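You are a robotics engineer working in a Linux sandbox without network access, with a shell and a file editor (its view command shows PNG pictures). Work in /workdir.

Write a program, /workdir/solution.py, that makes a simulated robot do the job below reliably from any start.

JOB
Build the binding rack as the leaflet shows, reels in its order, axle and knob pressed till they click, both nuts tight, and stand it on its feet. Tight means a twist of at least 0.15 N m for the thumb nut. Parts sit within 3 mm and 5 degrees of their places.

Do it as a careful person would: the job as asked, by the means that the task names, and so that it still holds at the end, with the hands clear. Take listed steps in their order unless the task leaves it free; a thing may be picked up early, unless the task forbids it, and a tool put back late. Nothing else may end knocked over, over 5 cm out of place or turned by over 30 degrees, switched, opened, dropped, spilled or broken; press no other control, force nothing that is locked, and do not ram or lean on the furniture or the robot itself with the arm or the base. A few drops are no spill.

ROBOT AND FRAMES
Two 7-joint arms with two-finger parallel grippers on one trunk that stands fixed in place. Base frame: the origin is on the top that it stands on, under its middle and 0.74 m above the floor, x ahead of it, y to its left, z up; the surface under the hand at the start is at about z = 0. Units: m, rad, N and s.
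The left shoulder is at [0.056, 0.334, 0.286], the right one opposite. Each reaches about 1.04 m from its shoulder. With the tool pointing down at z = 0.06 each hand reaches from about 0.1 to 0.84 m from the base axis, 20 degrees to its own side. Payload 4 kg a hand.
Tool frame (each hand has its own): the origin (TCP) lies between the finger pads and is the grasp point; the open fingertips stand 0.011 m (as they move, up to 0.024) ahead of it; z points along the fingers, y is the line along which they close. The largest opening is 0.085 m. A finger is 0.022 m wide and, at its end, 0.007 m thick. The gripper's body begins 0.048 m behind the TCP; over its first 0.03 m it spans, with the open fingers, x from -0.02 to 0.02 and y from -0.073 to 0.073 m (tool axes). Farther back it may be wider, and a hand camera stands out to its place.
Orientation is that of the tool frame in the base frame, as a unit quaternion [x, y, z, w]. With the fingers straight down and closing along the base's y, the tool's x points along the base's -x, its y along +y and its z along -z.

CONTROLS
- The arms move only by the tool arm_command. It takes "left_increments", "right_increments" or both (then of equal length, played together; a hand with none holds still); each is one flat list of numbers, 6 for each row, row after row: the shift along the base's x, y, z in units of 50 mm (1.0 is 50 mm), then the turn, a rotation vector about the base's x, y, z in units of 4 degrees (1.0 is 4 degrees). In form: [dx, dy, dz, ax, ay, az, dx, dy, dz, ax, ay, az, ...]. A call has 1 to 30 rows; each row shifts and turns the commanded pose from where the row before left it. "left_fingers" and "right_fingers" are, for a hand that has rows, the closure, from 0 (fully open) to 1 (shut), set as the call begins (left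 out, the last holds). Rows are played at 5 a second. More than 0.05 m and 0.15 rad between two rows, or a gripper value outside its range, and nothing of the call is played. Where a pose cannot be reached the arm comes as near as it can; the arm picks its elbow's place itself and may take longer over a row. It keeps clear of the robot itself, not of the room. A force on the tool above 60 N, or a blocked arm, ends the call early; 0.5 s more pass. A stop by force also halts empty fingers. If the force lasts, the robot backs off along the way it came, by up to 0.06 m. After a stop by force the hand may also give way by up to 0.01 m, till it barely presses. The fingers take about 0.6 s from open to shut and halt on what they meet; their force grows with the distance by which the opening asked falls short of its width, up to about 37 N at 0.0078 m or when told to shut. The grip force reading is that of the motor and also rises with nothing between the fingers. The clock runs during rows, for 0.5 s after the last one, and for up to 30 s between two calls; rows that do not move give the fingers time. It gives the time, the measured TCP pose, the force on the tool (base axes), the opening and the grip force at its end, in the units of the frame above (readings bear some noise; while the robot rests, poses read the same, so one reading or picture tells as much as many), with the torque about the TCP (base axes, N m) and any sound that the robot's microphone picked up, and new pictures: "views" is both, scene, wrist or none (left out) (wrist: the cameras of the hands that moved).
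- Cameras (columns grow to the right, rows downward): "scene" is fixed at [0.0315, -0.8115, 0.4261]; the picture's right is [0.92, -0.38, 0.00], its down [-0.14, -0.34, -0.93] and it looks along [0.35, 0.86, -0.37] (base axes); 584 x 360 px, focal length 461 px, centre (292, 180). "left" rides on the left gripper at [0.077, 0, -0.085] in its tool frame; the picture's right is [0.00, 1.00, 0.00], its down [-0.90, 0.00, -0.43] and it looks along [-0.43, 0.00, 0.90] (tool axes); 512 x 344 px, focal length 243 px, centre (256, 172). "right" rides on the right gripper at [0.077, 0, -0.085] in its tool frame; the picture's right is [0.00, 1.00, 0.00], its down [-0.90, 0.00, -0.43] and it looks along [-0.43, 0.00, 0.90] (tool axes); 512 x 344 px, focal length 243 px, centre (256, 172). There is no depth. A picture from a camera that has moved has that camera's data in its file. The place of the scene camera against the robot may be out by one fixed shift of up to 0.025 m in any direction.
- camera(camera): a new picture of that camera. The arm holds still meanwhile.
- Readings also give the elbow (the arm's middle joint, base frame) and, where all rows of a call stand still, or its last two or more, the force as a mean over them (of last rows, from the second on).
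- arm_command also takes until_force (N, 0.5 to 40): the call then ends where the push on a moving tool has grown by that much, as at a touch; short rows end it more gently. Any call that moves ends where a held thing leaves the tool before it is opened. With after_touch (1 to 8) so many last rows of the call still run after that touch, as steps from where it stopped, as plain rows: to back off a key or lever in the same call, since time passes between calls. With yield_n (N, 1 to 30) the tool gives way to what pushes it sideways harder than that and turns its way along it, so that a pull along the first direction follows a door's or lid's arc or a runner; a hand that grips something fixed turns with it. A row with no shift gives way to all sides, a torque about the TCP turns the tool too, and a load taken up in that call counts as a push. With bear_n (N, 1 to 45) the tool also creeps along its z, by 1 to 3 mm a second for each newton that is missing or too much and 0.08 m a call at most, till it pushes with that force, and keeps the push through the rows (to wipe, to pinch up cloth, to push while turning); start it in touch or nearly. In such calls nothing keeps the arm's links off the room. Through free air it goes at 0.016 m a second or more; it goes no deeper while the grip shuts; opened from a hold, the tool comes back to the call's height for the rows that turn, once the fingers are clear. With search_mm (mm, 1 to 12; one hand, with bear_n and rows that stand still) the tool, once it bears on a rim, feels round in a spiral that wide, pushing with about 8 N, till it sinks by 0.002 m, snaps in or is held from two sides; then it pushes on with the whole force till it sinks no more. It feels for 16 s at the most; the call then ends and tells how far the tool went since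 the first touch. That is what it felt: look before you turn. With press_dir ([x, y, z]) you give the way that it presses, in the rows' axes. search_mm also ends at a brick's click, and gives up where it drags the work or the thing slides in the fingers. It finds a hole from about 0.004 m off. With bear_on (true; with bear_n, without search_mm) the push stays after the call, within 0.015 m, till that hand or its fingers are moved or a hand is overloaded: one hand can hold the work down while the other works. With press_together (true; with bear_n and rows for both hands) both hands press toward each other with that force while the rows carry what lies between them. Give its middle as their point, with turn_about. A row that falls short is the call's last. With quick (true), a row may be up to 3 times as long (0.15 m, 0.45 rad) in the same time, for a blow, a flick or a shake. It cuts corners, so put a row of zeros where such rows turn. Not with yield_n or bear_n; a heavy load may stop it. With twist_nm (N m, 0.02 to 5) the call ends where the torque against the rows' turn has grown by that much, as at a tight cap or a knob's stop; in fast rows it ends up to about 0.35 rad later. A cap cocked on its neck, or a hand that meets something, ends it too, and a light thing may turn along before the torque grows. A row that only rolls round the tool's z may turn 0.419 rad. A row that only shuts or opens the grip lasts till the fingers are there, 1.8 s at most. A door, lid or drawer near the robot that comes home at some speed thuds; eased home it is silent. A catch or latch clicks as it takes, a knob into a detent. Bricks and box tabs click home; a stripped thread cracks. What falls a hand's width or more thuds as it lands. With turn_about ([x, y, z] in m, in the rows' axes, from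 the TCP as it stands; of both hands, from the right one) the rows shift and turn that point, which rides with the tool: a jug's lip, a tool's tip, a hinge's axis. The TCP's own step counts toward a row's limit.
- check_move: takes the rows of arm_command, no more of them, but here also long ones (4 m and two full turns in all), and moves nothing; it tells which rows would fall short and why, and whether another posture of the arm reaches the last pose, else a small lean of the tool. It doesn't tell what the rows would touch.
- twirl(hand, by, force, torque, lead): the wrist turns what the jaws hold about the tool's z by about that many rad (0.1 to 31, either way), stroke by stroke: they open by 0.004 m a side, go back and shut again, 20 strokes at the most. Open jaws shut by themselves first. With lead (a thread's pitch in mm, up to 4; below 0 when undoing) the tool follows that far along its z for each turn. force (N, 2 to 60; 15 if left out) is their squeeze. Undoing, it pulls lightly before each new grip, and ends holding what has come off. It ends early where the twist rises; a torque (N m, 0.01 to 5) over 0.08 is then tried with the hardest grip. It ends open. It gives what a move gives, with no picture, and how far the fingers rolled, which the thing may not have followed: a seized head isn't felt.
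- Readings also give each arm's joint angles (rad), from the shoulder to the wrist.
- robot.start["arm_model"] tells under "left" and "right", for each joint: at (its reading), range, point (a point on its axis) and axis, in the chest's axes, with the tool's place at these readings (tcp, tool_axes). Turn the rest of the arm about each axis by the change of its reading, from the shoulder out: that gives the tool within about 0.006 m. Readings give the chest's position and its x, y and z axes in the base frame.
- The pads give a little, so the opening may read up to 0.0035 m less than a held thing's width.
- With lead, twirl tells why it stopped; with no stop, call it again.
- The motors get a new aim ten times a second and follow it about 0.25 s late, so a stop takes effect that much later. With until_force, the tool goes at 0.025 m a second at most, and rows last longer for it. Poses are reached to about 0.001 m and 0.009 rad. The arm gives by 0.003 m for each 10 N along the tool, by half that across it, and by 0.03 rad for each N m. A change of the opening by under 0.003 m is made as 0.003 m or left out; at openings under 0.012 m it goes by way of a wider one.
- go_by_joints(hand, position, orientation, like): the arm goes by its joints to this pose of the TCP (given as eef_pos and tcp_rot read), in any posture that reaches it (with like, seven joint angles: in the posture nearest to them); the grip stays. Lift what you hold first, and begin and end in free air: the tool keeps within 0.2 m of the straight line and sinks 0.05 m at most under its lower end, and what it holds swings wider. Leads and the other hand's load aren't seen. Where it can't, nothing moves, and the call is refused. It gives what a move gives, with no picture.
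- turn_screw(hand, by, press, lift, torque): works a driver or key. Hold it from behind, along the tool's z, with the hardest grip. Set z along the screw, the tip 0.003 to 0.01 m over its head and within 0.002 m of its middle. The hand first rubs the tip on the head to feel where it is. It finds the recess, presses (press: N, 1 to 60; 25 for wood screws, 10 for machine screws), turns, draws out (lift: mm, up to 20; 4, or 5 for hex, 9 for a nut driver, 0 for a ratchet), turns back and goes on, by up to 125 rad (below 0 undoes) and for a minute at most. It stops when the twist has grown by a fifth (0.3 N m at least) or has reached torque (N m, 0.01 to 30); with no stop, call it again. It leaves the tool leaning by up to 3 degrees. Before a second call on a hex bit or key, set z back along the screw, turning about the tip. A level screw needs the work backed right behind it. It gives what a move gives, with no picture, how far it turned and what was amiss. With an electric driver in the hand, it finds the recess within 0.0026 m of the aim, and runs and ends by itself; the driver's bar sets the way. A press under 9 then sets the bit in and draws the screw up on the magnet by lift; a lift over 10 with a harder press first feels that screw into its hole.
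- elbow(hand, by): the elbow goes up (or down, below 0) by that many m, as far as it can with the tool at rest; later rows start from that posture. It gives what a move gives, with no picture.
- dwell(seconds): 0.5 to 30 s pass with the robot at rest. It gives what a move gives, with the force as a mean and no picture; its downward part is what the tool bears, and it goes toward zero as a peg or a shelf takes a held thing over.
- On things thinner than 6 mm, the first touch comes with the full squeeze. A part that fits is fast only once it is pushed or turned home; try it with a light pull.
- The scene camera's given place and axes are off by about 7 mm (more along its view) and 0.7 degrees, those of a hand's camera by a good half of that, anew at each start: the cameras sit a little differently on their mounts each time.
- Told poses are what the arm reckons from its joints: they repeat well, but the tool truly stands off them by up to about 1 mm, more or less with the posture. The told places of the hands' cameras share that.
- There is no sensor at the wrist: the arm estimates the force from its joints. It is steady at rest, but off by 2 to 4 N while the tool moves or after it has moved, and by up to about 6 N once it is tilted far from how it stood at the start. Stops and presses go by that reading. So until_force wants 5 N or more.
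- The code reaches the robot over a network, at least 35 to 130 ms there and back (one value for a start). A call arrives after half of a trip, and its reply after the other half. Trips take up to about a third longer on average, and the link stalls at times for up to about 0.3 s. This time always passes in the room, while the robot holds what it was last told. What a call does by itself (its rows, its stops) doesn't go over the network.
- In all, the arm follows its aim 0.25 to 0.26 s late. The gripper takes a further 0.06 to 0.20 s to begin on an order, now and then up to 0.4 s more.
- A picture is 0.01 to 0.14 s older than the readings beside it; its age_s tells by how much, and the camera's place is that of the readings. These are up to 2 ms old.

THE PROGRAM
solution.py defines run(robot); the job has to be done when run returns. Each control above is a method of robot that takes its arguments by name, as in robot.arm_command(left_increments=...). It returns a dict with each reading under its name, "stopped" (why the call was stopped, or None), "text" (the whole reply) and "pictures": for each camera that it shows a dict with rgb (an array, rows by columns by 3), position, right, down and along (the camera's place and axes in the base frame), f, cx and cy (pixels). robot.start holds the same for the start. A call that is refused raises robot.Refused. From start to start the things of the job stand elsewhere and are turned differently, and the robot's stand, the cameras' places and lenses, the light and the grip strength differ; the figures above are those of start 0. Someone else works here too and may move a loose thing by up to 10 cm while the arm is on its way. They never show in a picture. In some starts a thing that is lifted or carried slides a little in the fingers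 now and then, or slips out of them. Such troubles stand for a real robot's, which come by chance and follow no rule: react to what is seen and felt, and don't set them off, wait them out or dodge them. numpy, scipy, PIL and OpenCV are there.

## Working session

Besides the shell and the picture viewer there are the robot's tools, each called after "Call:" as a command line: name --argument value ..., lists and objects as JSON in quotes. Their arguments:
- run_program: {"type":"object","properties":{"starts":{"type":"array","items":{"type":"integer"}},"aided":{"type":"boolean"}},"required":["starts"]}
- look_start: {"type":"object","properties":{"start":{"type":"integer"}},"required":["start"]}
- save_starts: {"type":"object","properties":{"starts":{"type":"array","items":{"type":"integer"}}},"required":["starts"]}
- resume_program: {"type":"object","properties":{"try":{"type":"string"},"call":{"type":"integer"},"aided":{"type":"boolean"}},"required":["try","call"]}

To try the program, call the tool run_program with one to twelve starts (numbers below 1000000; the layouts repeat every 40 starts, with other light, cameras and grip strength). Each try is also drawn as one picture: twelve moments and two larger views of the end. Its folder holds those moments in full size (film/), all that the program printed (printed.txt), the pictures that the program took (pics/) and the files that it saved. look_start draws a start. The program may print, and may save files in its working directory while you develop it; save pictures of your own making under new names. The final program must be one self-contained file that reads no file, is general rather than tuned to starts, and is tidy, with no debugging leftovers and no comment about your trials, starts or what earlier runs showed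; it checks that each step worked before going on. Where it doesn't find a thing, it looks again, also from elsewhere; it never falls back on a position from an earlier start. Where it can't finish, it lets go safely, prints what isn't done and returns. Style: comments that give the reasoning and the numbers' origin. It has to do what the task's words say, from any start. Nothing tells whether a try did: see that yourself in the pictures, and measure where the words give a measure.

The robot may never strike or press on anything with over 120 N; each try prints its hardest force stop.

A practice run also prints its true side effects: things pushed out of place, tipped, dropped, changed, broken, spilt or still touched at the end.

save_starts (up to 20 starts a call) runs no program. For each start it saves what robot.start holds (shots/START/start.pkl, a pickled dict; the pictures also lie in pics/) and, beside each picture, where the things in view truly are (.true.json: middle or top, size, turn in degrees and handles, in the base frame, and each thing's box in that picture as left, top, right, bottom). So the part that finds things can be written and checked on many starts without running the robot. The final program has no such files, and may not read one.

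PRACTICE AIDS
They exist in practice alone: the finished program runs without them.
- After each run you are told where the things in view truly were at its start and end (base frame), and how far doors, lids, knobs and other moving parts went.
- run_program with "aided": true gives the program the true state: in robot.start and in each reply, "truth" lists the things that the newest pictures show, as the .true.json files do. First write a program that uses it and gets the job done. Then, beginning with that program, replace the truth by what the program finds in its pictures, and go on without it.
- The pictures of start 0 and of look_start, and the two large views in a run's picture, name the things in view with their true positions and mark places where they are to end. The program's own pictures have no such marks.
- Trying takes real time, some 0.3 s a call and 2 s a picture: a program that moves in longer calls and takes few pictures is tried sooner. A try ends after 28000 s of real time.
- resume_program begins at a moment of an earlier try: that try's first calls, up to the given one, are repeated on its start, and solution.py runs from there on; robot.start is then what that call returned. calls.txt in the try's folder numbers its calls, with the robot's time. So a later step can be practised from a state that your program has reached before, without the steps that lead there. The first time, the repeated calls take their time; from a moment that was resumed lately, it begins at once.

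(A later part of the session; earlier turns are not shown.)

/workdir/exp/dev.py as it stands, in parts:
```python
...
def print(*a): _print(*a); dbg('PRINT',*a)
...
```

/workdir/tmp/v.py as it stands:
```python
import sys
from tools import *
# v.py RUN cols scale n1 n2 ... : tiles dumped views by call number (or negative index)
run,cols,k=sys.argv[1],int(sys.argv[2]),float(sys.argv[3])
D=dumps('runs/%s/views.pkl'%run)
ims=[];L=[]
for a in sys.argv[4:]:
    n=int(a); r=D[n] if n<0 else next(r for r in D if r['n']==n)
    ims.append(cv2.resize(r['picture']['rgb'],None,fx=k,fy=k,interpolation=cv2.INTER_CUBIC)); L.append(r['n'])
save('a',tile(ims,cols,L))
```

```bash
cd /workdir && ./py tmp/v.py 025_start4 2 1.5 254 257 260 266 && sed -n 295,360p runs/025_start4/dev.txt | cut -c1-200
```

```text
    OFF v315 binding reel [0.319, -0.173, 0.015] tilt 0 nearest purple reel [ 18.  58. 128.]  lost
  316 t523 r604 go_by r   [ 0.2766 -0.0803  0.2417] F [2.  2.3 0.7] w 0.0852 dq 0.11 
    OFF v318 binding reel [0.319, -0.173, 0.015] tilt 0 nearest purple reel [ 18.  58. 128.]  lost
    find -> [ 0.3193 -0.1744  0.    ]  None est-true [ 0.3 -1.4  0. ] tilt 0 cpu 0
## ckpt 318 step 8
  319 t528 r608 go_by r   [ 0.3658 -0.3086  0.3528] F [ 3.   3.7 -1.2] w 0.0852 dq 0.03 
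  320 t531 r610 go_by r   [ 0.2368 -0.5068  0.4497] F [ 3.1  4.4 -1. ] w 0.0852 dq 0.03 
  321 t534 r612 go_by l   [0.4723 0.236  0.3258] F [0.6 0.1 0.6] w 0.0699 dq 0.00 
  322 t537 r614 go_by l   [ 0.3449 -0.149   0.1578] F [1.3 0.  3. ] w 0.0699 dq 0.03 
== take purple reel [ 0.3193 -0.1744  0.    ] left lean 38 side 45 cost 1.04
    measure v324 purple reel True 40/1.00 40/1.00 40/1.00 moved [ 0.2  0.9 -0. ] turn [ 0. -0.  0.] est-true [ 0.6 -0.5  0. ] tilt 0
  325 t540 r616 arm_c l 7  [ 0.3236 -0.17    0.0719] F [ 0.7 -2.8 -1.1] w 0.0699  
    measure v327 purple reel True 40/0.90 40/0.90 40/0.90 moved [-0.3 -0.2 -0. ] turn [-0.  0.  0.] est-true [ 0.3 -0.7  0. ] tilt 0
  328 t542 r618 arm_c l 4  [ 0.3235 -0.1697  0.0391] F [ 1.5 -0.4  0.2] w 0.0699  
  329 t543 r619 arm_c l 5 {'until_force': 10.0} [ 0.3227 -0.1699  0.028 ] F [ 2.2  0.1 -1. ] w 0.0699  
  330 t544 r620 arm_c l 3  [ 0.3238 -0.1693  0.0281] F [ 0.2 -0.4  0.7] w 0.0699  
  332 t547 r622 arm_c l 1 {'left_fingers': 1.0} [ 0.3237 -0.1694  0.0282] F [ 0.2 -0.1  0. ] w 0.0543  
  333 t548 r625 arm_c l 6  [ 0.3232 -0.1693  0.0726] F [ 2.3 -0.8 -1.6] w 0.0543  
  334 t550 r627 arm_c l 7  [ 0.3459 -0.1484  0.1574] F [ 1.9 -1.4 -1.3] w 0.0543  
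## ckpt 334 lower 8
  335 t552 r630 go_by l   [0.4365 0.0613 0.2752] F [ 1.1 -2.8 -0.8] w 0.0543 dq 0.00 
  336 t554 r633 go_by l   [0.4395 0.2352 0.2804] F [ 2.6 -2.5 -1.2] w 0.0543 dq 0.00 
    measure_hold v338 purple reel None 33/1.00 33/1.00 33/1.00 33/0.97 33/0.97 33/0.97 moved [-0.2 -0.2  0.4] turn [-0.1  0.1  0. ] est-true [-0.2 -0.6  0.7] tilt 0
    measure v338 frame True 151/0.81 151/0.82 151/0.82 moved [ 0.2  1.1 -0. ] turn [ 0.   0.  -0.2] est-true [1.2 0.2 0.5] tilt 0 dyaw -0.1
  339 t557 r637 arm_c l 6  [0.3891 0.1816 0.2543] F [ 3.4 -1.5  0.2] w 0.0543  
  340 t558 r638 arm_c l 3  [0.3882 0.1829 0.2482] F [0.9 0.5 0. ] w 0.0543  
  342 t560 r640 arm_c l 2  [0.3894 0.1829 0.2472] F [-0.3  0.6 -0.1] w 0.0543  
  344 t561 r642 arm_c l 2  [0.3882 0.1826 0.248 ] F [ 1.9  0.1 -0.9] w 0.0543  
  346 t566 r668 arm_c l 19 {'until_force': 7.0} [0.388  0.1829 0.1745] F [ 2.4 -2.1  1.7] w 0.0543  ["stopped in row 18 (left hand): the force on the tool changed by as much as was asked; the commande
    lower -> purple reel off seat [-0.7  0.1 -0.3] cpu 0
  347 t567 r672 arm_c l 1 {'left_fingers': 0.2} [0.388  0.1829 0.1744] F [ 2.5 -2.3  0.8] w 0.0684  
  348 t570 r674 arm_c l 9  [0.3882 0.1826 0.2553] F [ 1.9  1.2 -1.3] w 0.0684  
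  349 t572 r675 arm_c l 6  [0.4394 0.2345 0.2793] F [ 1.6  0.4 -0.7] w 0.0684  
## ckpt 349 step 9
== make_room ['spacer', 'frame']
  350 t587 r699 go_by l   [0.2365 0.5067 0.45  ] F [-1.2 -3.4 -1.7] w 0.0684 dq 0.04 
  351 t588 r699 arm_c r 1 {'right_fingers': 0.41} [ 0.2367 -0.5067  0.4496] F [ 2.9  4.5 -0.8] w 0.0501  
  352 t592 r702 go_by r   [ 0.4162 -0.2681  0.3747] F [ 0.3 -0.9 -0.6] w 0.0501 dq 0.07 
  353 t595 r704 go_by r   [0.2721 0.0698 0.2638] F [0.8 2.9 1.2] w 0.0501 dq 0.01 
  354 t598 r706 go_by r   [0.2347 0.1397 0.1138] F [ 7.2  1.2 -1. ] w 0.0501 dq 0.01 
== reach_round right lean 38 [-0.0676 -0.074   0.0277] cost 1.94 route 4 frame [ 0.3842  0.1782 -0.    ] yaw -14
    measure v356 frame True 144/0.77 144/0.77 144/0.77 moved [ 1.  -0.8  0. ] turn [ 0.  -0.   0.4] est-true [ 2.1 -0.7  0.5] tilt 0 dyaw 0.2
  357 t600 r709 arm_c r 5  [0.2663 0.1304 0.0749] F [2.6 0.4 0.1] w 0.0501  
  358 t603 r711 arm_c r 14 {'until_force': 10.0} [0.3017 0.1219 0.028 ] F [2.7 3.6 0.9] w 0.0501  
  359 t604 r712 arm_c r 3  [0.3018 0.122  0.028 ] F [2.5 3.7 0.9] w 0.0501  
  361 t606 r718 arm_c r 1 {'right_fingers': 1.0} [0.3017 0.122  0.028 ] F [2.5 4.2 1.6] w 0.036  
  362 t611 r751 arm_c r 16  [0.1733 0.1566 0.0288] F [ 6.   3.9 -1.6] w 0.036  
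  363 t613 r768 arm_c r 5 {'until_force': 10.0} [0.1734 0.1571 0.0283] F [5.5 3.7 1.1] w 0.036  ["stopped in row 5 (right hand): the force on the tool changed by as much as was asked; the commanded po
  364 t614 r772 arm_c r 1 {'right_fingers': 0.41} [0.1736 0.1568 0.027 ] F [5.2 3.3 1.1] w 0.0504  
  365 t617 r774 arm_c r 8  [0.1045 0.1577 0.1152] F [ 6.   3.3 -2. ] w 0.0504  
    measure v367 frame True 142/0.82 142/0.82 142/0.82 moved [ 1.8 -0.7  0. ] turn [ 0.  -0.  -0.7] est-true [ 2.4 -0.   0.5] tilt 0 dyaw -0.2
    make_room -> cpu 13
PRINT Mishap: the right arm found no way back
## ckpt 367 step 9
PRINT Mishap: the right arm found no way back
## ckpt 367 step 9
PRINT Mishap: the right arm found no way back
## ckpt 367 step 9
PRINT Mishap: the right arm found no way back
## ckpt 367 step 9
PRINT Mishap: the right arm found no way back
## ckpt 367 step 9
PRINT Mishap: the right arm found no way back
## ckpt 367 step 9
PRINT Mishap: the right arm found no way back
## ckpt 367 step 9
```

View /workdir/tmp/a.png

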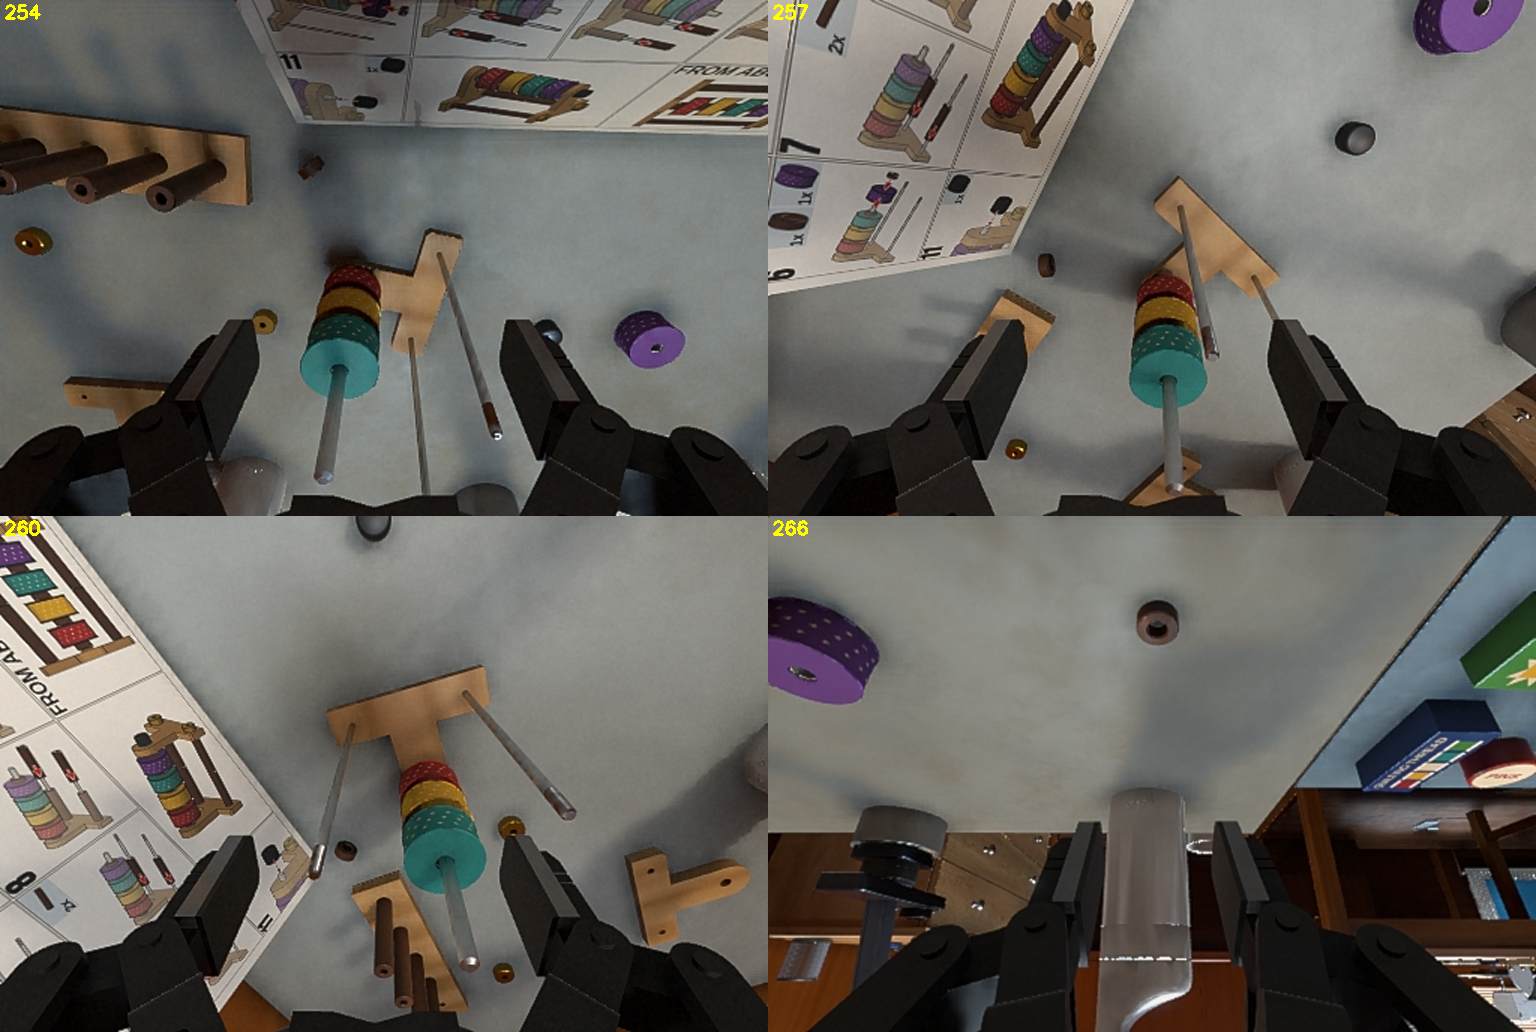

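```bash
cd /workdir && grep -h "measure_hold" runs/025_*/dev.txt runs/026_*/dev.txt | awk '{print}' | python -c "
import sys,re
for l in sys.stdin:
    m=re.search(r'moved \[(.*?)\] turn \[(.*?)\](?: est-true \[(.*?)\] tilt (\S+))?',l)
    mv=[float(x) for x in m[1].split()]; tu=[float(x) for x in m[2].split()]; e=[float(x) for x in m[3].split()] if m[3] else [0,0,0]
    if max(map(abs,mv))>2 or max(map(abs,tu))>2 or max(map(abs,e))>2 or (m[4] and float(m[4])>2): print(l.strip()[:220])
"; grep -h "measure_hold" runs/025_*/dev.txt runs/026_*/dev.txt | wc -l; grep -n "OFF.*held" runs/025_*/dev.txt runs/026_*/dev.txt | cut -c1-170 | head -30
```

```text
measure_hold v239 spacer None 15/0.93 15/0.93 15/0.93 15/0.93 15/0.93 15/0.93 moved [ 0.  -0.4  0.8] turn [-0.2 -0.  -0. ] est-true [-0.5  2.9  0.6] tilt 2
measure_hold v43 axle None 35/0.97 35/0.66 35/0.66 35/0.97 35/0.49 35/0.40 moved [0.2 0.7 0.1] turn [ 0.5 -0.1  0. ] est-true [-0.2 -2.2  0.6] tilt 0
measure_hold v728 nut None 19/0.68 19/0.63 19/0.63 19/0.68 19/0.79 19/0.79 moved [-0.6 -1.2  0.6] turn [-3.6  1.  -0. ]
measure_hold v731 nut None 19/0.68 19/0.68 19/0.68 19/0.89 19/0.89 19/0.89 moved [-0.4 -0.7 -1.3] turn [ 2.6 -0.7 -0. ]
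measure_hold v203 spacer None 17/0.88 17/0.76 17/0.29 17/0.94 17/0.82 18/0.39 moved [0.1 0.2 0.4] turn [ 0.  0. -0.] est-true [-0.4  2.2 -0.5] tilt 0
measure_hold v240 spacer None 18/0.56 19/0.53 18/0.56 20/0.65 20/0.65 20/0.65 moved [2.6 2.1 1.5] turn [ 2.  -2.7  0. ] est-true [2.6 2.5 1.5] tilt 0
measure_hold v326 spacer None 15/0.67 15/0.73 15/0.73 15/0.93 15/0.93 15/0.93 moved [-0.5 -0.3 -0.2] turn [ 1.7 -2.4 -0. ] est-true [ 0.1 -0.9  0.7] tilt 178
measure_hold v404 sleeve None 40/0.57 39/0.64 39/0.62 41/0.78 40/0.78 41/0.76 moved [ 0.   0.3 -0.7] turn [ 2.4 -1.1  0. ] est-true [ 0.9  1.1 -1.4] tilt 0
measure_hold v434 sleeve None 39/0.64 41/0.71 41/0.71 41/0.73 41/0.80 43/0.88 moved [-0.1 -0.1 -6.4] turn [ 2.1 -1.1  0. ] est-true [ 0.6  0.6 -1.4] tilt 0
measure_hold v437 sleeve None 43/0.91 43/0.91 43/0.91 43/0.91 43/0.91 45/0.91 moved [ 0.1 -0.1 -0.3] turn [ 0. -0. -0.] est-true [ 0.6  0.9 -1.6] tilt 3
measure_hold v595 nut None 15/0.67 15/0.47 15/0.47 15/0.80 15/0.87 15/0.87 moved [ 0.6  0.  -2.5] turn [-2.1  1.7  0. ]
measure_hold v188 spacer None 17/0.76 17/0.71 17/0.65 17/0.82 17/0.88 17/0.82 moved [0.4 0.1 2. ] turn [-3.1  2.8 -0. ] est-true [1.5 1.1 1.7] tilt 1
measure_hold v191 spacer None 17/0.65 17/0.65 17/0.65 17/0.59 17/0.94 17/0.94 moved [-0.4 -0.2 -1.2] turn [ 3.4 -3.1  0. ] est-true [0.7 1.4 0.3] tilt 4
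measure_hold v400 sleeve None 38/0.42 38/0.53 38/0.53 40/0.55 40/0.57 34/0.53 moved [-4.7 -1.6 -1.6] turn [-1.4  3.8  0. ] est-true [-5.2 -1.9 10. ] tilt 2
measure_hold v403 sleeve None 42/0.69 42/0.69 42/0.69 42/0.69 42/0.69 32/0.56 moved [-0.7 -0.3 -0.4] turn [-0.3  0.5  0. ] est-true [-6.2 -2.5  8.9] tilt 2
measure_hold v443 sleeve None 43/0.40 41/0.51 41/0.51 43/0.42 41/0.63 40/0.57 moved [-0.9  0.   2.7] turn [-0.8  2.7  0. ] est-true [-5.8 -2.2 -0.5] tilt 1
measure_hold v479 sleeve None 40/0.68 40/0.68 39/0.59 40/0.70 40/0.68 39/0.85 moved [3.3 4.4 0.3] turn [ 3.7 -2.6 -0. ] est-true [ 0.3  0.1 -0.2] tilt 0
measure_hold v482 sleeve None 39/0.97 39/0.97 39/0.97 39/0.95 39/0.95 39/0.95 moved [-0.2 -0.1  0.1] turn [-0.1  0.1  0. ] est-true [-0.6 -0.  -0.6] tilt 4
measure_hold v573 nut None 21/0.71 21/0.71 21/0.71 21/0.71 21/0.71 21/0.71 moved [-0.  -0.3  0.5] turn [-0.2  0.1  0. ] est-true [265.2  43.7 251.8] tilt 0
measure_hold v129 red reel None 32/0.97 32/0.94 32/0.94 32/1.00 32/1.00 32/1.00 moved [0.3 0.3 0.8] turn [ 0.4  0.2 -0. ] est-true [-2.2  0.6  1. ] tilt 0
measure_hold v164 spacer None 17/0.94 17/0.94 17/0.94 17/0.94 15/0.87 15/0.87 moved [-0.   0.2 -0.4] turn [ 0.2 -0.1 -0. ] est-true [0.7 2.6 0.5] tilt 1
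measure_hold v196 yellow reel None 34/1.00 34/1.00 34/1.00 34/1.00 34/1.00 34/1.00 moved [-0.3 -0.4 -0. ] turn [ 0.3 -0.3  0. ] est-true [2.9 3.1 0.5] tilt 0
measure_hold v231 spacer None 17/1.00 17/0.88 17/0.88 17/0.94 15/0.93 15/0.93 moved [-0.3 -0.2  0.5] turn [-0.   0.1 -0. ] est-true [ 2.9  2.5 -0.3] tilt 0
measure_hold v264 teal reel None 16/1.00 16/1.00 16/1.00 16/1.00 16/1.00 16/1.00 moved [ 0.3  0.7 -0.7] turn [ 0.3 -0.2 -0. ] est-true [1.1 0.4 0.3] tilt 3
measure_hold v291 spacer None 17/0.76 17/0.76 17/0.76 17/0.76 17/0.76 17/0.76 moved [ 0.2  0.  -0.2] turn [ 0.1 -0.1  0. ] est-true [2.1 1.8 0.4] tilt 0
measure_hold v294 spacer None 18/0.39 18/0.44 17/0.29 17/0.35 18/0.72 18/0.72 moved [ 0.4 -1.3  1.4] turn [-12.1  -3.4  -0.1] est-true [ 1.5 -2.2  1.1] tilt 24
measure_hold v297 spacer None 18/0.72 18/0.78 18/0.78 18/0.61 16/0.62 18/0.72 moved [0.  0.  0.1] turn [-0.2 -0.1 -0. ] est-true [ 2.3 -2.4  1.6] tilt 12
measure_hold v403 sleeve None 40/0.57 40/0.57 40/0.57 42/0.86 42/0.88 42/0.88 moved [ 0.9  0.4 -1.3] turn [ 1.6 -2.4 -0. ] est-true [ 1.3  0.8 -1.6] tilt 0
measure_hold v92 sleeve None 39/0.85 39/0.85 41/0.66 39/0.87 41/0.93 41/0.68 moved [-0.5 -0.7 -2.1] turn [-3.4  2.1  0. ] est-true [-0.9 -1.4 -2. ] tilt 0
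measure_hold v95 sleeve None 41/0.90 41/0.93 41/0.90 41/0.93 41/0.88 41/0.88 moved [ 0.2  0.  -0.3] turn [ 0.  -0.1  0. ] est-true [-0.6 -0.6 -2.1] tilt 4
measure_hold v130 sleeve None 41/0.85 41/0.85 41/0.85 41/0.93 41/0.93 41/0.90 moved [-0.   0.4 -0.5] turn [-0.7  0.5 -0. ] est-true [-0.5 -0.3 -3.5] tilt 5
measure_hold v163 sleeve None 41/0.80 41/0.78 41/0.78 41/0.90 41/0.93 41/0.93 moved [ 1.3 -0.7  2.1] turn [-1.3 -2.  -0. ] est-true [ 0.7 -0.1 -1.5] tilt 7
measure_hold v275 cheek None 61/0.87 61/0.87 61/0.87 56/1.00 56/1.00 56/1.00 moved [-0.   2.7 -1.1] turn [0.1 0.  0.1] est-true [-0.6  1.6 -1.4] tilt 0 dyaw 0.4
measure_hold v406 nut None 19/0.47 19/0.47 19/0.47 19/0.68 19/0.68 20/0.65 moved [ 0.  -0.6 -1.5] turn [ 2.3 -0.6  0. ]
measure_hold v185 nut None 19/0.95 19/0.95 19/0.95 19/0.95 19/0.95 19/0.95 moved [-0.2 -0.1  0.3] turn [-0.1  0.2 -0. ] est-true [280.3  28.8 251.8] tilt 0
measure_hold v92 sleeve None 39/0.92 39/0.92 39/0.92 41/0.88 41/0.85 41/0.80 moved [0.4 0.3 0.1] turn [ 0.2 -0.1 -0. ] est-true [-0.5  2.2 -0.5] tilt 1
measure_hold v441 nut None 21/0.57 21/0.52 21/0.52 19/0.63 19/0.63 21/0.62 moved [-0.1  0.2  0.3] turn [ 0.1  0.1 -0. ] est-true [146.2 -13.   50.2] tilt 0
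measure_hold v459 nut None 19/0.84 19/0.84 19/0.84 19/0.89 19/0.89 19/0.89 moved [-0.2 -0.2  0.4] turn [-0.1  0.1 -0. ] est-true [129.4 100.3  49.6] tilt 0
measure_hold v195 nut None 15/0.80 15/0.73 15/0.73 15/0.93 15/0.93 15/0.93 moved [-0.4  0.8 -3.1] turn [-1.9 -1.9 -0. ]
measure_hold v274 nut None 21/0.71 21/0.71 21/0.76 21/0.81 21/0.81 20/0.80 moved [-2.  -0.  -0.6] turn [0.  1.1 0. ] est-true [-2.1  0.3 -1.1] tilt 180
measure_hold v524 nut None 20/0.75 20/0.75 20/0.75 20/0.80 20/0.80 20/0.80 moved [ 0.3 -0.1  0.5] turn [ 0.  -0.1 -0. ] est-true [30.5 26.2 50. ] tilt 180
437
runs/025_start3/dev.txt:413:    OFF v434 rail sleeve [0.349, 0.041, 0.291] tilt 0 nearest sleeve [1. 1. 5.] held 
runs/025_start5/dev.txt:378:    OFF v400 rail sleeve [0.171, -0.065, 0.284] tilt 2 nearest sleeve [-0. -0. 12.] held 
runs/025_start5/dev.txt:382:    OFF v403 rail sleeve [0.171, -0.065, 0.286] tilt 2 nearest sleeve [-6. -2.  9.] held 
runs/025_start5/dev.txt:427:    OFF v443 rail sleeve [0.17, -0.065, 0.299] tilt 1 nearest sleeve [-5. -2. -3.] held 
runs/025_start5/dev.txt:467:    OFF v479 rail sleeve [0.394, 0.197, 0.121] tilt 0 nearest sleeve [-3. -4. -0.] held 
runs/025_start7/dev.txt:177:    OFF v196 binding reel [0.363, 0.146, 0.266] tilt 0 nearest yellow reel [3. 3. 1.] held 
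runs/025_start7/dev.txt:212:    OFF v231 spacer ring [0.364, 0.149, 0.258] tilt 0 nearest spacer [ 3.  3. -1.] held 
```

```bash
cd /workdir && grep -n -B22 -A14 -m1 "does not go onto" runs/025_start5/dev.txt | cut -c1-210; echo; grep -n -B42 -A12 -m1 "does not go onto" runs/025_start9/dev.txt | cut -c1-200
```

```text
399-  418 t680 r967 arm_c l 6  [ 0.2333 -0.0427  0.3002] F [0.7 2.8 5.1] w 0.0175  
400-  419 t682 r977 arm_c l 6  [ 0.2354 -0.0396  0.3002] F [-1.   3.2  5. ] w 0.0175  
401-  420 t684 r991 arm_c l 6  [ 0.2331 -0.041   0.3003] F [-0.5  3.5  4.8] w 0.0175  
402-  421 t686 r1003 arm_c l 6  [ 0.2356 -0.0427  0.3005] F [0.2 3.6 4.9] w 0.0175  
403-  422 t688 r1017 arm_c l 6  [ 0.2341 -0.0405  0.3002] F [-0.5  2.8  4. ] w 0.0175  
404-  423 t690 r1030 arm_c l 6  [ 0.2356 -0.0415  0.3   ] F [-1.4  3.4  4.9] w 0.0175  
405-  424 t691 r1043 arm_c l 6  [ 0.2344 -0.0421  0.3001] F [-0.8  4.1  4.5] w 0.0175  
406-  425 t693 r1053 arm_c l 6  [ 0.2354 -0.0406  0.3003] F [-1.9  3.5  4.1] w 0.0175  
407-  426 t695 r1062 arm_c l 6  [ 0.2346 -0.0432  0.3   ] F [-0.4  3.3  6.3] w 0.0175  
408-  427 t697 r1073 arm_c l 6  [ 0.2312 -0.0419  0.3001] F [-1.5  2.6  4.1] w 0.0175  
409-  428 t699 r1083 arm_c l 6  [ 0.2374 -0.0419  0.3001] F [-0.8  3.6  4.8] w 0.0175  
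410-  429 t700 r1094 arm_c l 6  [ 0.2366 -0.0405  0.3   ] F [-1.   1.9  4.5] w 0.0175  
411-  430 t702 r1105 arm_c l 6  [ 0.2322 -0.0429  0.3002] F [-1.   3.4  5.9] w 0.0175  
412-  431 t704 r1117 arm_c l 6  [ 0.2317 -0.0413  0.3001] F [-0.3  2.3  4.4] w 0.0175  
413-  432 t706 r1127 arm_c l 6  [ 0.2342 -0.0397  0.3001] F [-0.3  2.7  3.8] w 0.0175  
414-  433 t708 r1137 arm_c l 6  [ 0.2374 -0.0427  0.2999] F [-1.4  4.2  3.8] w 0.0175  
415-  434 t710 r1148 arm_c l 6  [ 0.233  -0.0422  0.3001] F [-1.2  3.8  3.4] w 0.0175  
416-  435 t711 r1158 arm_c l 6  [ 0.2329 -0.0408  0.3   ] F [0.1 2.7 2.7] w 0.0175  
417-  436 t713 r1167 arm_c l 6  [ 0.2382 -0.0399  0.3001] F [-0.1  3.1  3.4] w 0.0175  
418-  437 t715 r1179 arm_c l 6  [ 0.2337 -0.0439  0.2999] F [-0.5  4.   3.8] w 0.0175  
419-  438 t717 r1191 arm_c l 6  [ 0.2367 -0.04    0.3   ] F [-0.3  3.2  4.3] w 0.0175  
420-    feel_in -> False [ 0.2437 -0.038   0.2119] cpu 0
421:PRINT Mishap: the sleeve does not go onto its place
422-  439 t718 r1198 arm_c l 4  [ 0.2369 -0.0399  0.3134] F [-0.1  2.  -2.8] w 0.0175  
423-  440 t720 r1201 arm_c l 7  [ 0.1576 -0.0689  0.3386] F [ 0.2  3.9 -1. ] w 0.0175  
424-## ckpt 440 step 13
425-## ckpt 440 lower 13
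426-  441 t721 r1203 go_by l   [ 0.1585 -0.069   0.3403] F [-1.4  3.8 -1.1] w 0.0175 dq 0.04 
427-    OFF v443 rail sleeve [0.17, -0.065, 0.299] tilt 1 nearest sleeve [-5. -2. -3.] held 
428-    measure_hold v443 sleeve None 43/0.40 41/0.51 41/0.51 43/0.42 41/0.63 40/0.57 moved [-0.9  0.   2.7] turn [-0.8  2.7  0. ] est-true [-5.8 -2.2 -0.5] tilt 1
429-    measure v443 frame True 250/0.82 250/0.82 250/0.82 moved [-0.  -0.2 -0. ] turn [-0.  -0.   0.3] est-true [-0.1  0.3  0.5] tilt 0 dyaw -0.3
430-  444 t724 r1207 arm_c l 7  [ 0.2343 -0.0443  0.3112] F [-1.9  2.9 -0.6] w 0.0175  
431-  445 t726 r1209 arm_c l 3  [ 0.234  -0.0442  0.3055] F [-1.2  1.6  0.1] w 0.0175  
432-  447 t727 r1211 arm_c l 2  [ 0.2343 -0.0446  0.3046] F [-1.   1.6  0.3] w 0.0175  
433-  449 t730 r1218 arm_c l 28 {'until_force': 7.0} [ 0.2341 -0.0449  0.2996] F [-1.1  1.9  1.2] w 0.0175  ["stopped in row 4 (left hand): the force on the tool changed by as much as was asked; the commanded p
434-== feel_in SHORT sleeve [ 0.2419 -0.0426  0.2145] True
435-  450 t732 r1227 arm_c l 6  [ 0.2357 -0.0443  0.2995] F [-0.9  2.7  4.9] w 0.0175  

225-    measure v248 spacer True 25/1.00 25/1.00 25/1.00 moved [0.2 0.1 0. ] turn [-0. -0. -0.] est-true [ 1.9 -0.1 -0. ] tilt 0
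226-  249 t426 r503 arm_c r 7  [ 0.2226 -0.2126  0.0731] F [ 0.6  1.  -1.3] w 0.0372  
227-    measure v251 spacer True 25/1.00 25/1.00 25/1.00 moved [ 0.1 -0.2 -0. ] turn [-0. -0. -0.] est-true [ 2.  -0.3 -0. ] tilt 0
228-  252 t428 r505 arm_c r 4  [ 0.223  -0.2123  0.0391] F [ 0.   0.3 -1.1] w 0.0372  
229-  253 t430 r506 arm_c r 5 {'until_force': 10.0} [ 0.2234 -0.212   0.0284] F [ 1.   1.4 -0.2] w 0.0372  
230-  254 t431 r507 arm_c r 3  [ 0.2232 -0.2121  0.0281] F [ 0.4  0.7 -0.9] w 0.0372  
231-  256 t433 r509 arm_c r 1 {'right_fingers': 1.0} [ 0.223  -0.2125  0.0281] F [ 0.3  1.  -1.1] w 0.0236  
232-  257 t435 r511 arm_c r 6  [ 0.2232 -0.2129  0.0724] F [ 2.3  1.4 -1.5] w 0.0236  
233-  258 t437 r514 arm_c r 7  [ 0.2501 -0.2279  0.1576] F [ 0.6  1.3 -1.3] w 0.0236  
234-## ckpt 258 lower 7
235-  259 t441 r518 go_by r   [0.4815 0.0259 0.2804] F [1.2 1.4 0.1] w 0.0236 dq 0.01 
236-    measure_hold v261 spacer None 19/0.79 19/0.79 19/0.79 19/0.79 19/0.68 19/0.68 moved [ 0.2  0.1 -0.1] turn [-0.1 -0.1 -0. ] est-true [ 0.7 -0.2  1.1] tilt 0
237-    measure v261 frame True 165/0.88 165/0.88 165/0.88 moved [ 0.5 -0.2  0. ] turn [-0.   0.   0.1] est-true [1.7 0.4 0.5] tilt 0 dyaw -0.2
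238-  262 t444 r522 arm_c r 6  [0.4627 0.0966 0.255 ] F [ 0.7 -0.3 -1.2] w 0.0236  
239-  263 t445 r523 arm_c r 3  [0.463  0.0967 0.2479] F [ 0.6 -1.5 -0.8] w 0.0236  
240-  265 t447 r530 arm_c r 21 {'until_force': 7.0} [0.4622 0.097  0.2372] F [ 1.  -2.  -0.1] w 0.0224  ["stopped in row 5 (right hand): the force on the tool changed by as much as was asked; the comm
241-== feel_in SHORT spacer [0.4602 0.105  0.2091] True
242-  266 t449 r542 arm_c r 6  [0.4624 0.099  0.2415] F [-1.3 -2.5  7.7] w 0.0224  
243-  267 t451 r552 arm_c r 6  [0.4621 0.0972 0.2377] F [ 0.3 -2.2  3.3] w 0.0224  
244-  268 t453 r564 arm_c r 6  [0.462  0.0966 0.2374] F [-0.9  0.9  2.7] w 0.0224  
245-  269 t455 r573 arm_c r 6  [0.462  0.098  0.2401] F [-0.8 -0.8  6.2] w 0.0224  
246-  270 t457 r583 arm_c r 6  [0.4624 0.0957 0.2375] F [-0.1  1.6  1.7] w 0.0224  
247-  271 t458 r593 arm_c r 6  [0.4612 0.0975 0.2402] F [-0.3 -1.5  5.5] w 0.0224  
248-  272 t460 r602 arm_c r 6  [0.4625 0.0977 0.2404] F [-0.9 -0.9  7.7] w 0.0224  
249-  273 t462 r615 arm_c r 6  [0.4639 0.0967 0.2375] F [ 0.6 -0.6  2.5] w 0.0224  
250-  274 t464 r625 arm_c r 6  [0.4619 0.0989 0.2408] F [ 1.5 -1.   6.9] w 0.0224  
251-  275 t466 r636 arm_c r 6  [0.4628 0.0955 0.2376] F [ 2.  -0.6  3.3] w 0.0224  
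252-  276 t468 r646 arm_c r 6  [0.461  0.0984 0.2404] F [ 1.  -0.8  6.3] w 0.0224  
253-  277 t469 r656 arm_c r 6  [0.4607 0.0958 0.2375] F [ 1.7 -0.4  3.1] w 0.0224  
254-  278 t471 r668 arm_c r 6  [0.4616 0.0945 0.2373] F [0.5 1.1 3.1] w 0.0224  
255-  279 t473 r679 arm_c r 6  [0.4634 0.0984 0.2416] F [-0.5 -0.2  8.2] w 0.0224  
256-  280 t475 r690 arm_c r 6  [0.4625 0.094  0.2375] F [0.4 0.4 2.1] w 0.0224  
257-  281 t477 r701 arm_c r 6  [0.4617 0.0972 0.2408] F [ 0.3 -1.4  6.1] w 0.0224  
258-  282 t478 r712 arm_c r 6  [0.4633 0.0954 0.2399] F [-0.6 -0.9  6.1] w 0.0224  
259-  283 t480 r724 arm_c r 6  [0.4618 0.0959 0.2388] F [1.5 0.4 3.6] w 0.0224  
260-  284 t482 r735 arm_c r 6  [0.4601 0.0977 0.2396] F [0.8 1.2 4.6] w 0.0224  
261-  285 t484 r748 arm_c r 6  [0.4598 0.0998 0.2408] F [-0.1  0.   6.4] w 0.0224  
262-  286 t486 r759 arm_c r 6  [0.4611 0.1004 0.2408] F [-1.4 -0.3  8.3] w 0.0224  
263-  287 t488 r771 arm_c r 6  [0.4638 0.0968 0.2376] F [-1.   0.7  3.9] w 0.0224  
264-  288 t489 r781 arm_c r 6  [0.4615 0.0967 0.2393] F [1.3 0.9 5.3] w 0.0224  
265-  289 t491 r793 arm_c r 6  [0.4599 0.0992 0.2406] F [-0.6 -0.5  7.2] w 0.0224  
266-    feel_in -> False [0.458  0.1073 0.2125] cpu 0
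267:PRINT Mishap: the spacer does not go onto its place
268-  290 t493 r797 arm_c r 4  [0.4597 0.0988 0.2498] F [ 0.2 -0.4 -0.4] w 0.0224  
269-  291 t495 r800 arm_c r 7  [0.482  0.0257 0.2802] F [ 0.8  0.7 -0.1] w 0.0224  
270-## ckpt 291 step 7
271-## ckpt 291 lower 7
272-  292 t496 r801 go_by r   [0.4818 0.0261 0.2798] F [0.8 0.7 0. ] w 0.0224 dq 0.01 
273-    measure_hold v294 spacer None 18/0.39 18/0.44 17/0.29 17/0.35 18/0.72 18/0.72 moved [ 0.4 -1.3  1.4] turn [-12.1  -3.4  -0.1] est-true [ 1.5 -2.2  1.1] tilt 24
274-    measure v294 frame True 165/0.84 165/0.82 165/0.84 moved [ 0.2 -2.7 -0. ] turn [-0.   0.   4.4] est-true [2.  0.7 0.5] tilt 0 dyaw 0.2
275-  295 t498 r805 go_by r   [0.4959 0.0067 0.2772] F [ 1.7 -0.2 -0.8] w 0.0224 dq 0.01 
276-    measure_hold v297 spacer None 18/0.72 18/0.78 18/0.78 18/0.61 16/0.62 18/0.72 moved [0.  0.  0.1] turn [-0.2 -0.1 -0. ] est-true [ 2.3 -2.4  1.6] tilt 12
277-    measure v297 frame True 118/0.85 118/0.85 118/0.85 moved [-0.2  0.1 -0. ] turn [-0.  -0.  -0.2] est-true [1.7 0.8 0.5] tilt 0 dyaw 0.1
278-  298 t501 r809 arm_c r 7  [0.4639 0.094  0.2508] F [1.6 0.2 0.9] w 0.0224  
279-  299 t502 r811 arm_c r 3  [0.4645 0.0936 0.2451] F [ 1.6 -0.8  0.3] w 0.0224  
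```

```bash
cd /workdir && grep -h "lower -> nut" runs/025_*/dev.txt runs/026_*/dev.txt | awk '{$1=$2=$3=$4=$5="";print}' | tr '\n' ';' ; echo; for k in knob cheek axle; do grep -h "lower -> $k" runs/025_*/dev.txt runs/026_*/dev.txt | awk '{$1=$2=$3=$4=$5="";print}' | tr '\n' ';'; echo; done; python - <<'E'
import re,glob,collections
C=collections.defaultdict(list)
for f in glob.glob('/workdir/runs/025_*/dev.txt')+glob.glob('/workdir/runs/026_*/dev.txt'):
    hops=0;inf=False
    for l in open(f):
        if 'feel_in SHORT' in l: inf=True
        elif 'feel_in ->' in l: inf=False
        elif inf and 'arm_c' in l: hops+=1
        m=re.search(r'lower -> (?:\w+ (?=reel))?(\w+)',l)
        if m: C[m[1]].append(hops); hops=0
for k,v in C.items(): print(k,len(v),sorted(x for x in v if x))
E
```

```text
     [ 0.4 -0.2 6.6] cpu 0;     [0.2 0.7 6.4] cpu 1;     [-0.5 -0. 6.2] cpu 0;     [1.9 0.3 6.8] cpu 0;     [-0.3 0.7 6.3] cpu 0;     [-0.5 -1.6 5.7] cpu 1;     [0.6 0.2 6.6] cpu 0;     [-0.4 -0.2 6.9] cpu 0;     [0.2 0.3 6.4] cpu 0;     [ 0.1 -0.2 7.3] cpu 0;     [0.4 0.5 6.2] cpu 0;     [-0.3 0.1 6.7] cpu 0;     [ 0.4 -0.1 6.2] cpu 0;     [ 0.8 -0.7 6.9] cpu 0;     [0.5 0.1 6.5] cpu 0;     [ 0.3 -0. 5.4] cpu 0;     [ 0. -0.5 6.2] cpu 0;     [ 0.7 -0.4 6.8] cpu 0;     [-0.3 0.9 5.3] cpu 0;     [ 0.3 -0.6 6.3] cpu 0;     [0.1 0.5 6.2] cpu 0;     [ 0.1 0.1 -0.3] cpu 0;     [ 2.3 -3.5 9.3] cpu 1;     [0.8 0.1 6. ] cpu 0;     [0.8 1. 6.5] cpu 0;     [-0. 0.4 6.4] cpu 0;     [0.9 0.5 6.6] cpu 1;     [-0.1 -0.2 6.4] cpu 0;     [-0.1 0.2 6.8] cpu 0;     [ 0.2 -0.2 6.7] cpu 0;     [ 0.4 -1.5 6.3] cpu 1;     [-0.3 0.6 5.8] cpu 0;     [-0. -0.5 6.2] cpu 0;     [-0.3 0.1 6.2] cpu 0;     [-0. 0.3 7.5] cpu 0;     [ 0.1 -0.3 6.5] cpu 0;     [0.1 0.2 6.2] cpu 0;     [-0.1 -0.6 5.6] cpu 0;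     [-0.2 0.2 6.8] cpu 0;     [-0.4 0.9 5.4] cpu 0;     [-0.1 -0. 6.8] cpu 0;     [-1.2 -0.1 5.6] cpu 0;     [-0.1 1.2 6.1] cpu 0;     [ 0.4 -0.2 6.6] cpu 0;
     [ 0.3 -0.1 2.2] cpu 0;     [ 0.1 0.4 -0.3] cpu 0;     [ 0.1 -0.4 -0.7] cpu 0;     [0.3 0. 0. ] cpu 0;     [0.6 0.5 0.2] cpu 0;     [-0.5 0.1 0.6] cpu 0;     [ 0.3 -0.3 0.2] cpu 0;     [ 0.2 -0.3 0.4] cpu 0;     [ 0.8 -0. 0.2] cpu 0;     [0.3 0. 0.3] cpu 0;     [0.2 0.7 0.4] cpu 0;     [-0.4 -0.8 0. ] cpu 0;     [0.5 0.4 0.5] cpu 0;     [ 0.3 -0.8 0.2] cpu 0;     [0.3 0. 0.4] cpu 0;     [0.9 0.3 0.2] cpu 0;     [0.7 0.3 0.2] cpu 0;     [-0.1 -0.2 0.2] cpu 0;     [0.2 0.4 0.5] cpu 0;     [0.5 0.1 0.3] cpu 0;     [0.2 0.3 0.3] cpu 0;     [ 0.5 -0.4 0.1] cpu 0;     [0. 0.4 0.3] cpu 0;     [ 0.4 -0.5 0.1] cpu 0;     [0.8 0.2 0.6] cpu 0;     [0.6 0.1 0.1] cpu 0;     [ 0.2 -0.6 0.6] cpu 0;     [-0.2 -0.5 0.5] cpu 0;     [ 0.3 -0. 0.3] cpu 0;     [-0.1 -0.3 0.3] cpu 0;     [ 0.2 -0.1 0.3] cpu 0;     [-0.2 0.2 0.5] cpu 0;     [ 0.7 0.4 -0.6] cpu 0;     [ 0.4 -0.1 0.1] cpu 0;     [-0. -0.6 -0. ] cpu 0;     [ 1. 0.1 -0.4] cpu 0;     [-0. -0.5 0.4] cpu 0;     [ 0.9 -0.1 0.3] cpu 0;     [ 0.8 -0.2 0.3] cpu 0;     [-0. 0.4 0.4] cpu 0;     [0.3 0.4 0.1] cpu 0;     [-0.6 -1.1 2.3] cpu 1;     [-0.3 0.4 2.1] cpu 0;     [0.2 0.2 2.5] cpu 0;     [-0.7 0.4 2.3] cpu 1;     [-0.1 1.2 2.4] cpu 1;     [-0.1 -0.3 2.9] cpu 0;     [ 0.3 -0.7 3.4] cpu 1;     [-1.6 0.5 1.4] cpu 1;     [-0.5 -0.6 2.6] cpu 1;     [0.1 0.2 0.2] cpu 0;
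     [-1.2 -0. 0.4] cpu 0;     [ 0.2 0. -0.5] cpu 0;     [-0. -0.4 0.9] cpu 0;     [ 0.7 0.3 -0. ] cpu 0;     [-0.4 -0.4 0.3] cpu 0;     [0.4 0.8 0.2] cpu 0;     [-0. -1.2 -0.3] cpu 0;     [ 0.3 -1.2 -1.6] cpu 0;     [ 0.7 -0.5 0.2] cpu 0;     [ 0.2 -0.3 -0.4] cpu 0;     [ 0.4 -0.8 0.3] cpu 0;     [ 0.5 0.9 -0.6] cpu 0;     [ 0.5 -0.9 0.1] cpu 0;     [ 0.4 -0.3 1.5] cpu 0;     [ 1. -0.1 0.8] cpu 0;     [-0.5 0.2 3.4] cpu 0;     [ 1.3 -1. 1.4] cpu 0;     [ 0.3 -0.2 1. ] cpu 0;     [ 0.2 -0.7 1. ] cpu 0;     [ 0.5 0.7 -0.6] cpu 0;     [ 0.4 -0.2 -0.1] cpu 0;     [ 0.2 -0.5 0.1] cpu 0;
     [-0. 0.8 0.9] cpu 0;     [-0.2 -0.1 0.9] cpu 0;     [-0.4 -0.4 1.1] cpu 0;     [ 0.1 -0.4 1.4] cpu 0;     [ 0.1 -0.6 1.6] cpu 0;     [-0.2 -0. 1.4] cpu 0;     [-0.2 0.1 1.3] cpu 0;     [ 0.4 -0.5 1.3] cpu 0;     [-0.2 0.3 1.5] cpu 0;     [-0.2 0.3 1.4] cpu 0;     [0.3 0.5 2.6] cpu 0;     [-0.2 -0.5 1.4] cpu 0;
axle 12 []
spacer 136 [1, 1, 1, 1, 2, 2, 2, 2, 3, 5, 5, 39]
reel 52 [1, 2]
sleeve 88 [1, 1, 1, 1, 1, 1, 1, 1, 1, 1, 1, 1, 1, 1, 1, 1, 1, 1, 1, 1, 1, 1, 1, 1, 1, 1, 1, 1, 1, 1, 1, 1, 2, 2, 2, 2, 2, 2, 2, 2, 2, 2, 2, 2, 2, 3, 3, 3, 3, 3, 3, 4, 5, 6, 6, 6, 7, 14, 14, 50, 54]
cheek 22 [1, 1, 1, 1, 1, 1, 3, 4, 4]
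nut 44 [1, 1, 1, 1, 1, 2, 3, 20]
knob 51 [1, 1, 1, 1, 7]
```

```bash
cd /workdir && grep -h -B1 "feel_in SHORT" runs/025_*/dev.txt runs/026_*/dev.txt | grep SHORT | awk '{print $4,$5,$(NF)}' | sed 's/\[[-0-9.]*//' | sort | uniq -c; grep -n "PRINT" runs/026_*/dev.txt | cut -c1-120 | awk -F: '{print $1,$4,$5}' | uniq -c | head -60
```

```text
      8 cheek  False
      1 cheek  True
      5 knob  True
      9 nut  True
     49 sleeve  False
     26 sleeve  True
      1 spacer  False
     14 spacer  True
      1 teal reel False
      1 yellow reel True
      1 runs/026_start0/dev.txt  the fingers did not close on the nut 
      1 runs/026_start0/dev.txt  the frame is no longer where it was 
      1 runs/026_start0/dev.txt  the nut fell when it was let go 
      5 runs/026_start0/dev.txt  the nut cannot be taken as its seat requires 
      1 runs/026_start0/dev.txt  that did not get better with more tries. Not done  nut, nut, standing the ra
      2 runs/026_start1/dev.txt  the sleeve does not go onto its place 
      1 runs/026_start1/dev.txt  
      1 runs/026_start11/dev.txt  
      1 runs/026_start12/dev.txt  the frame is no longer where it was 
      1 runs/026_start12/dev.txt  
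      1 runs/026_start14/dev.txt  
      1 runs/026_start2/dev.txt  the frame is no longer where it was 
      1 runs/026_start2/dev.txt  the fingers did not close on the nut 
      6 runs/026_start2/dev.txt  the nut cannot be taken as its seat requires 
      1 runs/026_start2/dev.txt  that did not get better with more tries. Not done  nut, standing the rack up
      1 runs/026_start3/dev.txt  the frame has been moved 
      1 runs/026_start3/dev.txt  the fingers did not close on the frame 
      1 runs/026_start3/dev.txt  
      1 runs/026_start5/dev.txt  the frame is no longer where it was 
      1 runs/026_start5/dev.txt  
      1 runs/026_start6/dev.txt  the frame is no longer where it was 
      1 runs/026_start6/dev.txt  the fingers did not close on the nut 
      6 runs/026_start6/dev.txt  the nut cannot be taken as its seat requires 
      1 runs/026_start6/dev.txt  that did not get better with more tries. Not done  nut, standing the rack up
      1 runs/026_start7/dev.txt  the sleeve slipped out of the left hand 
      1 runs/026_start7/dev.txt  
      1 runs/026_start8/dev.txt  the sleeve slipped out of the left hand 
      2 runs/026_start8/dev.txt  the frame is no longer where it was 
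      2 runs/026_start8/dev.txt  the nut slipped out of the left hand 
      1 runs/026_start8/dev.txt  the frame is no longer where it was 
      7 runs/026_start8/dev.txt  the left arm found no way back 
      1 runs/026_start8/dev.txt  that did not get better with more tries. Not done  nut, standing the rack up
      1 runs/026_start9/dev.txt  
```

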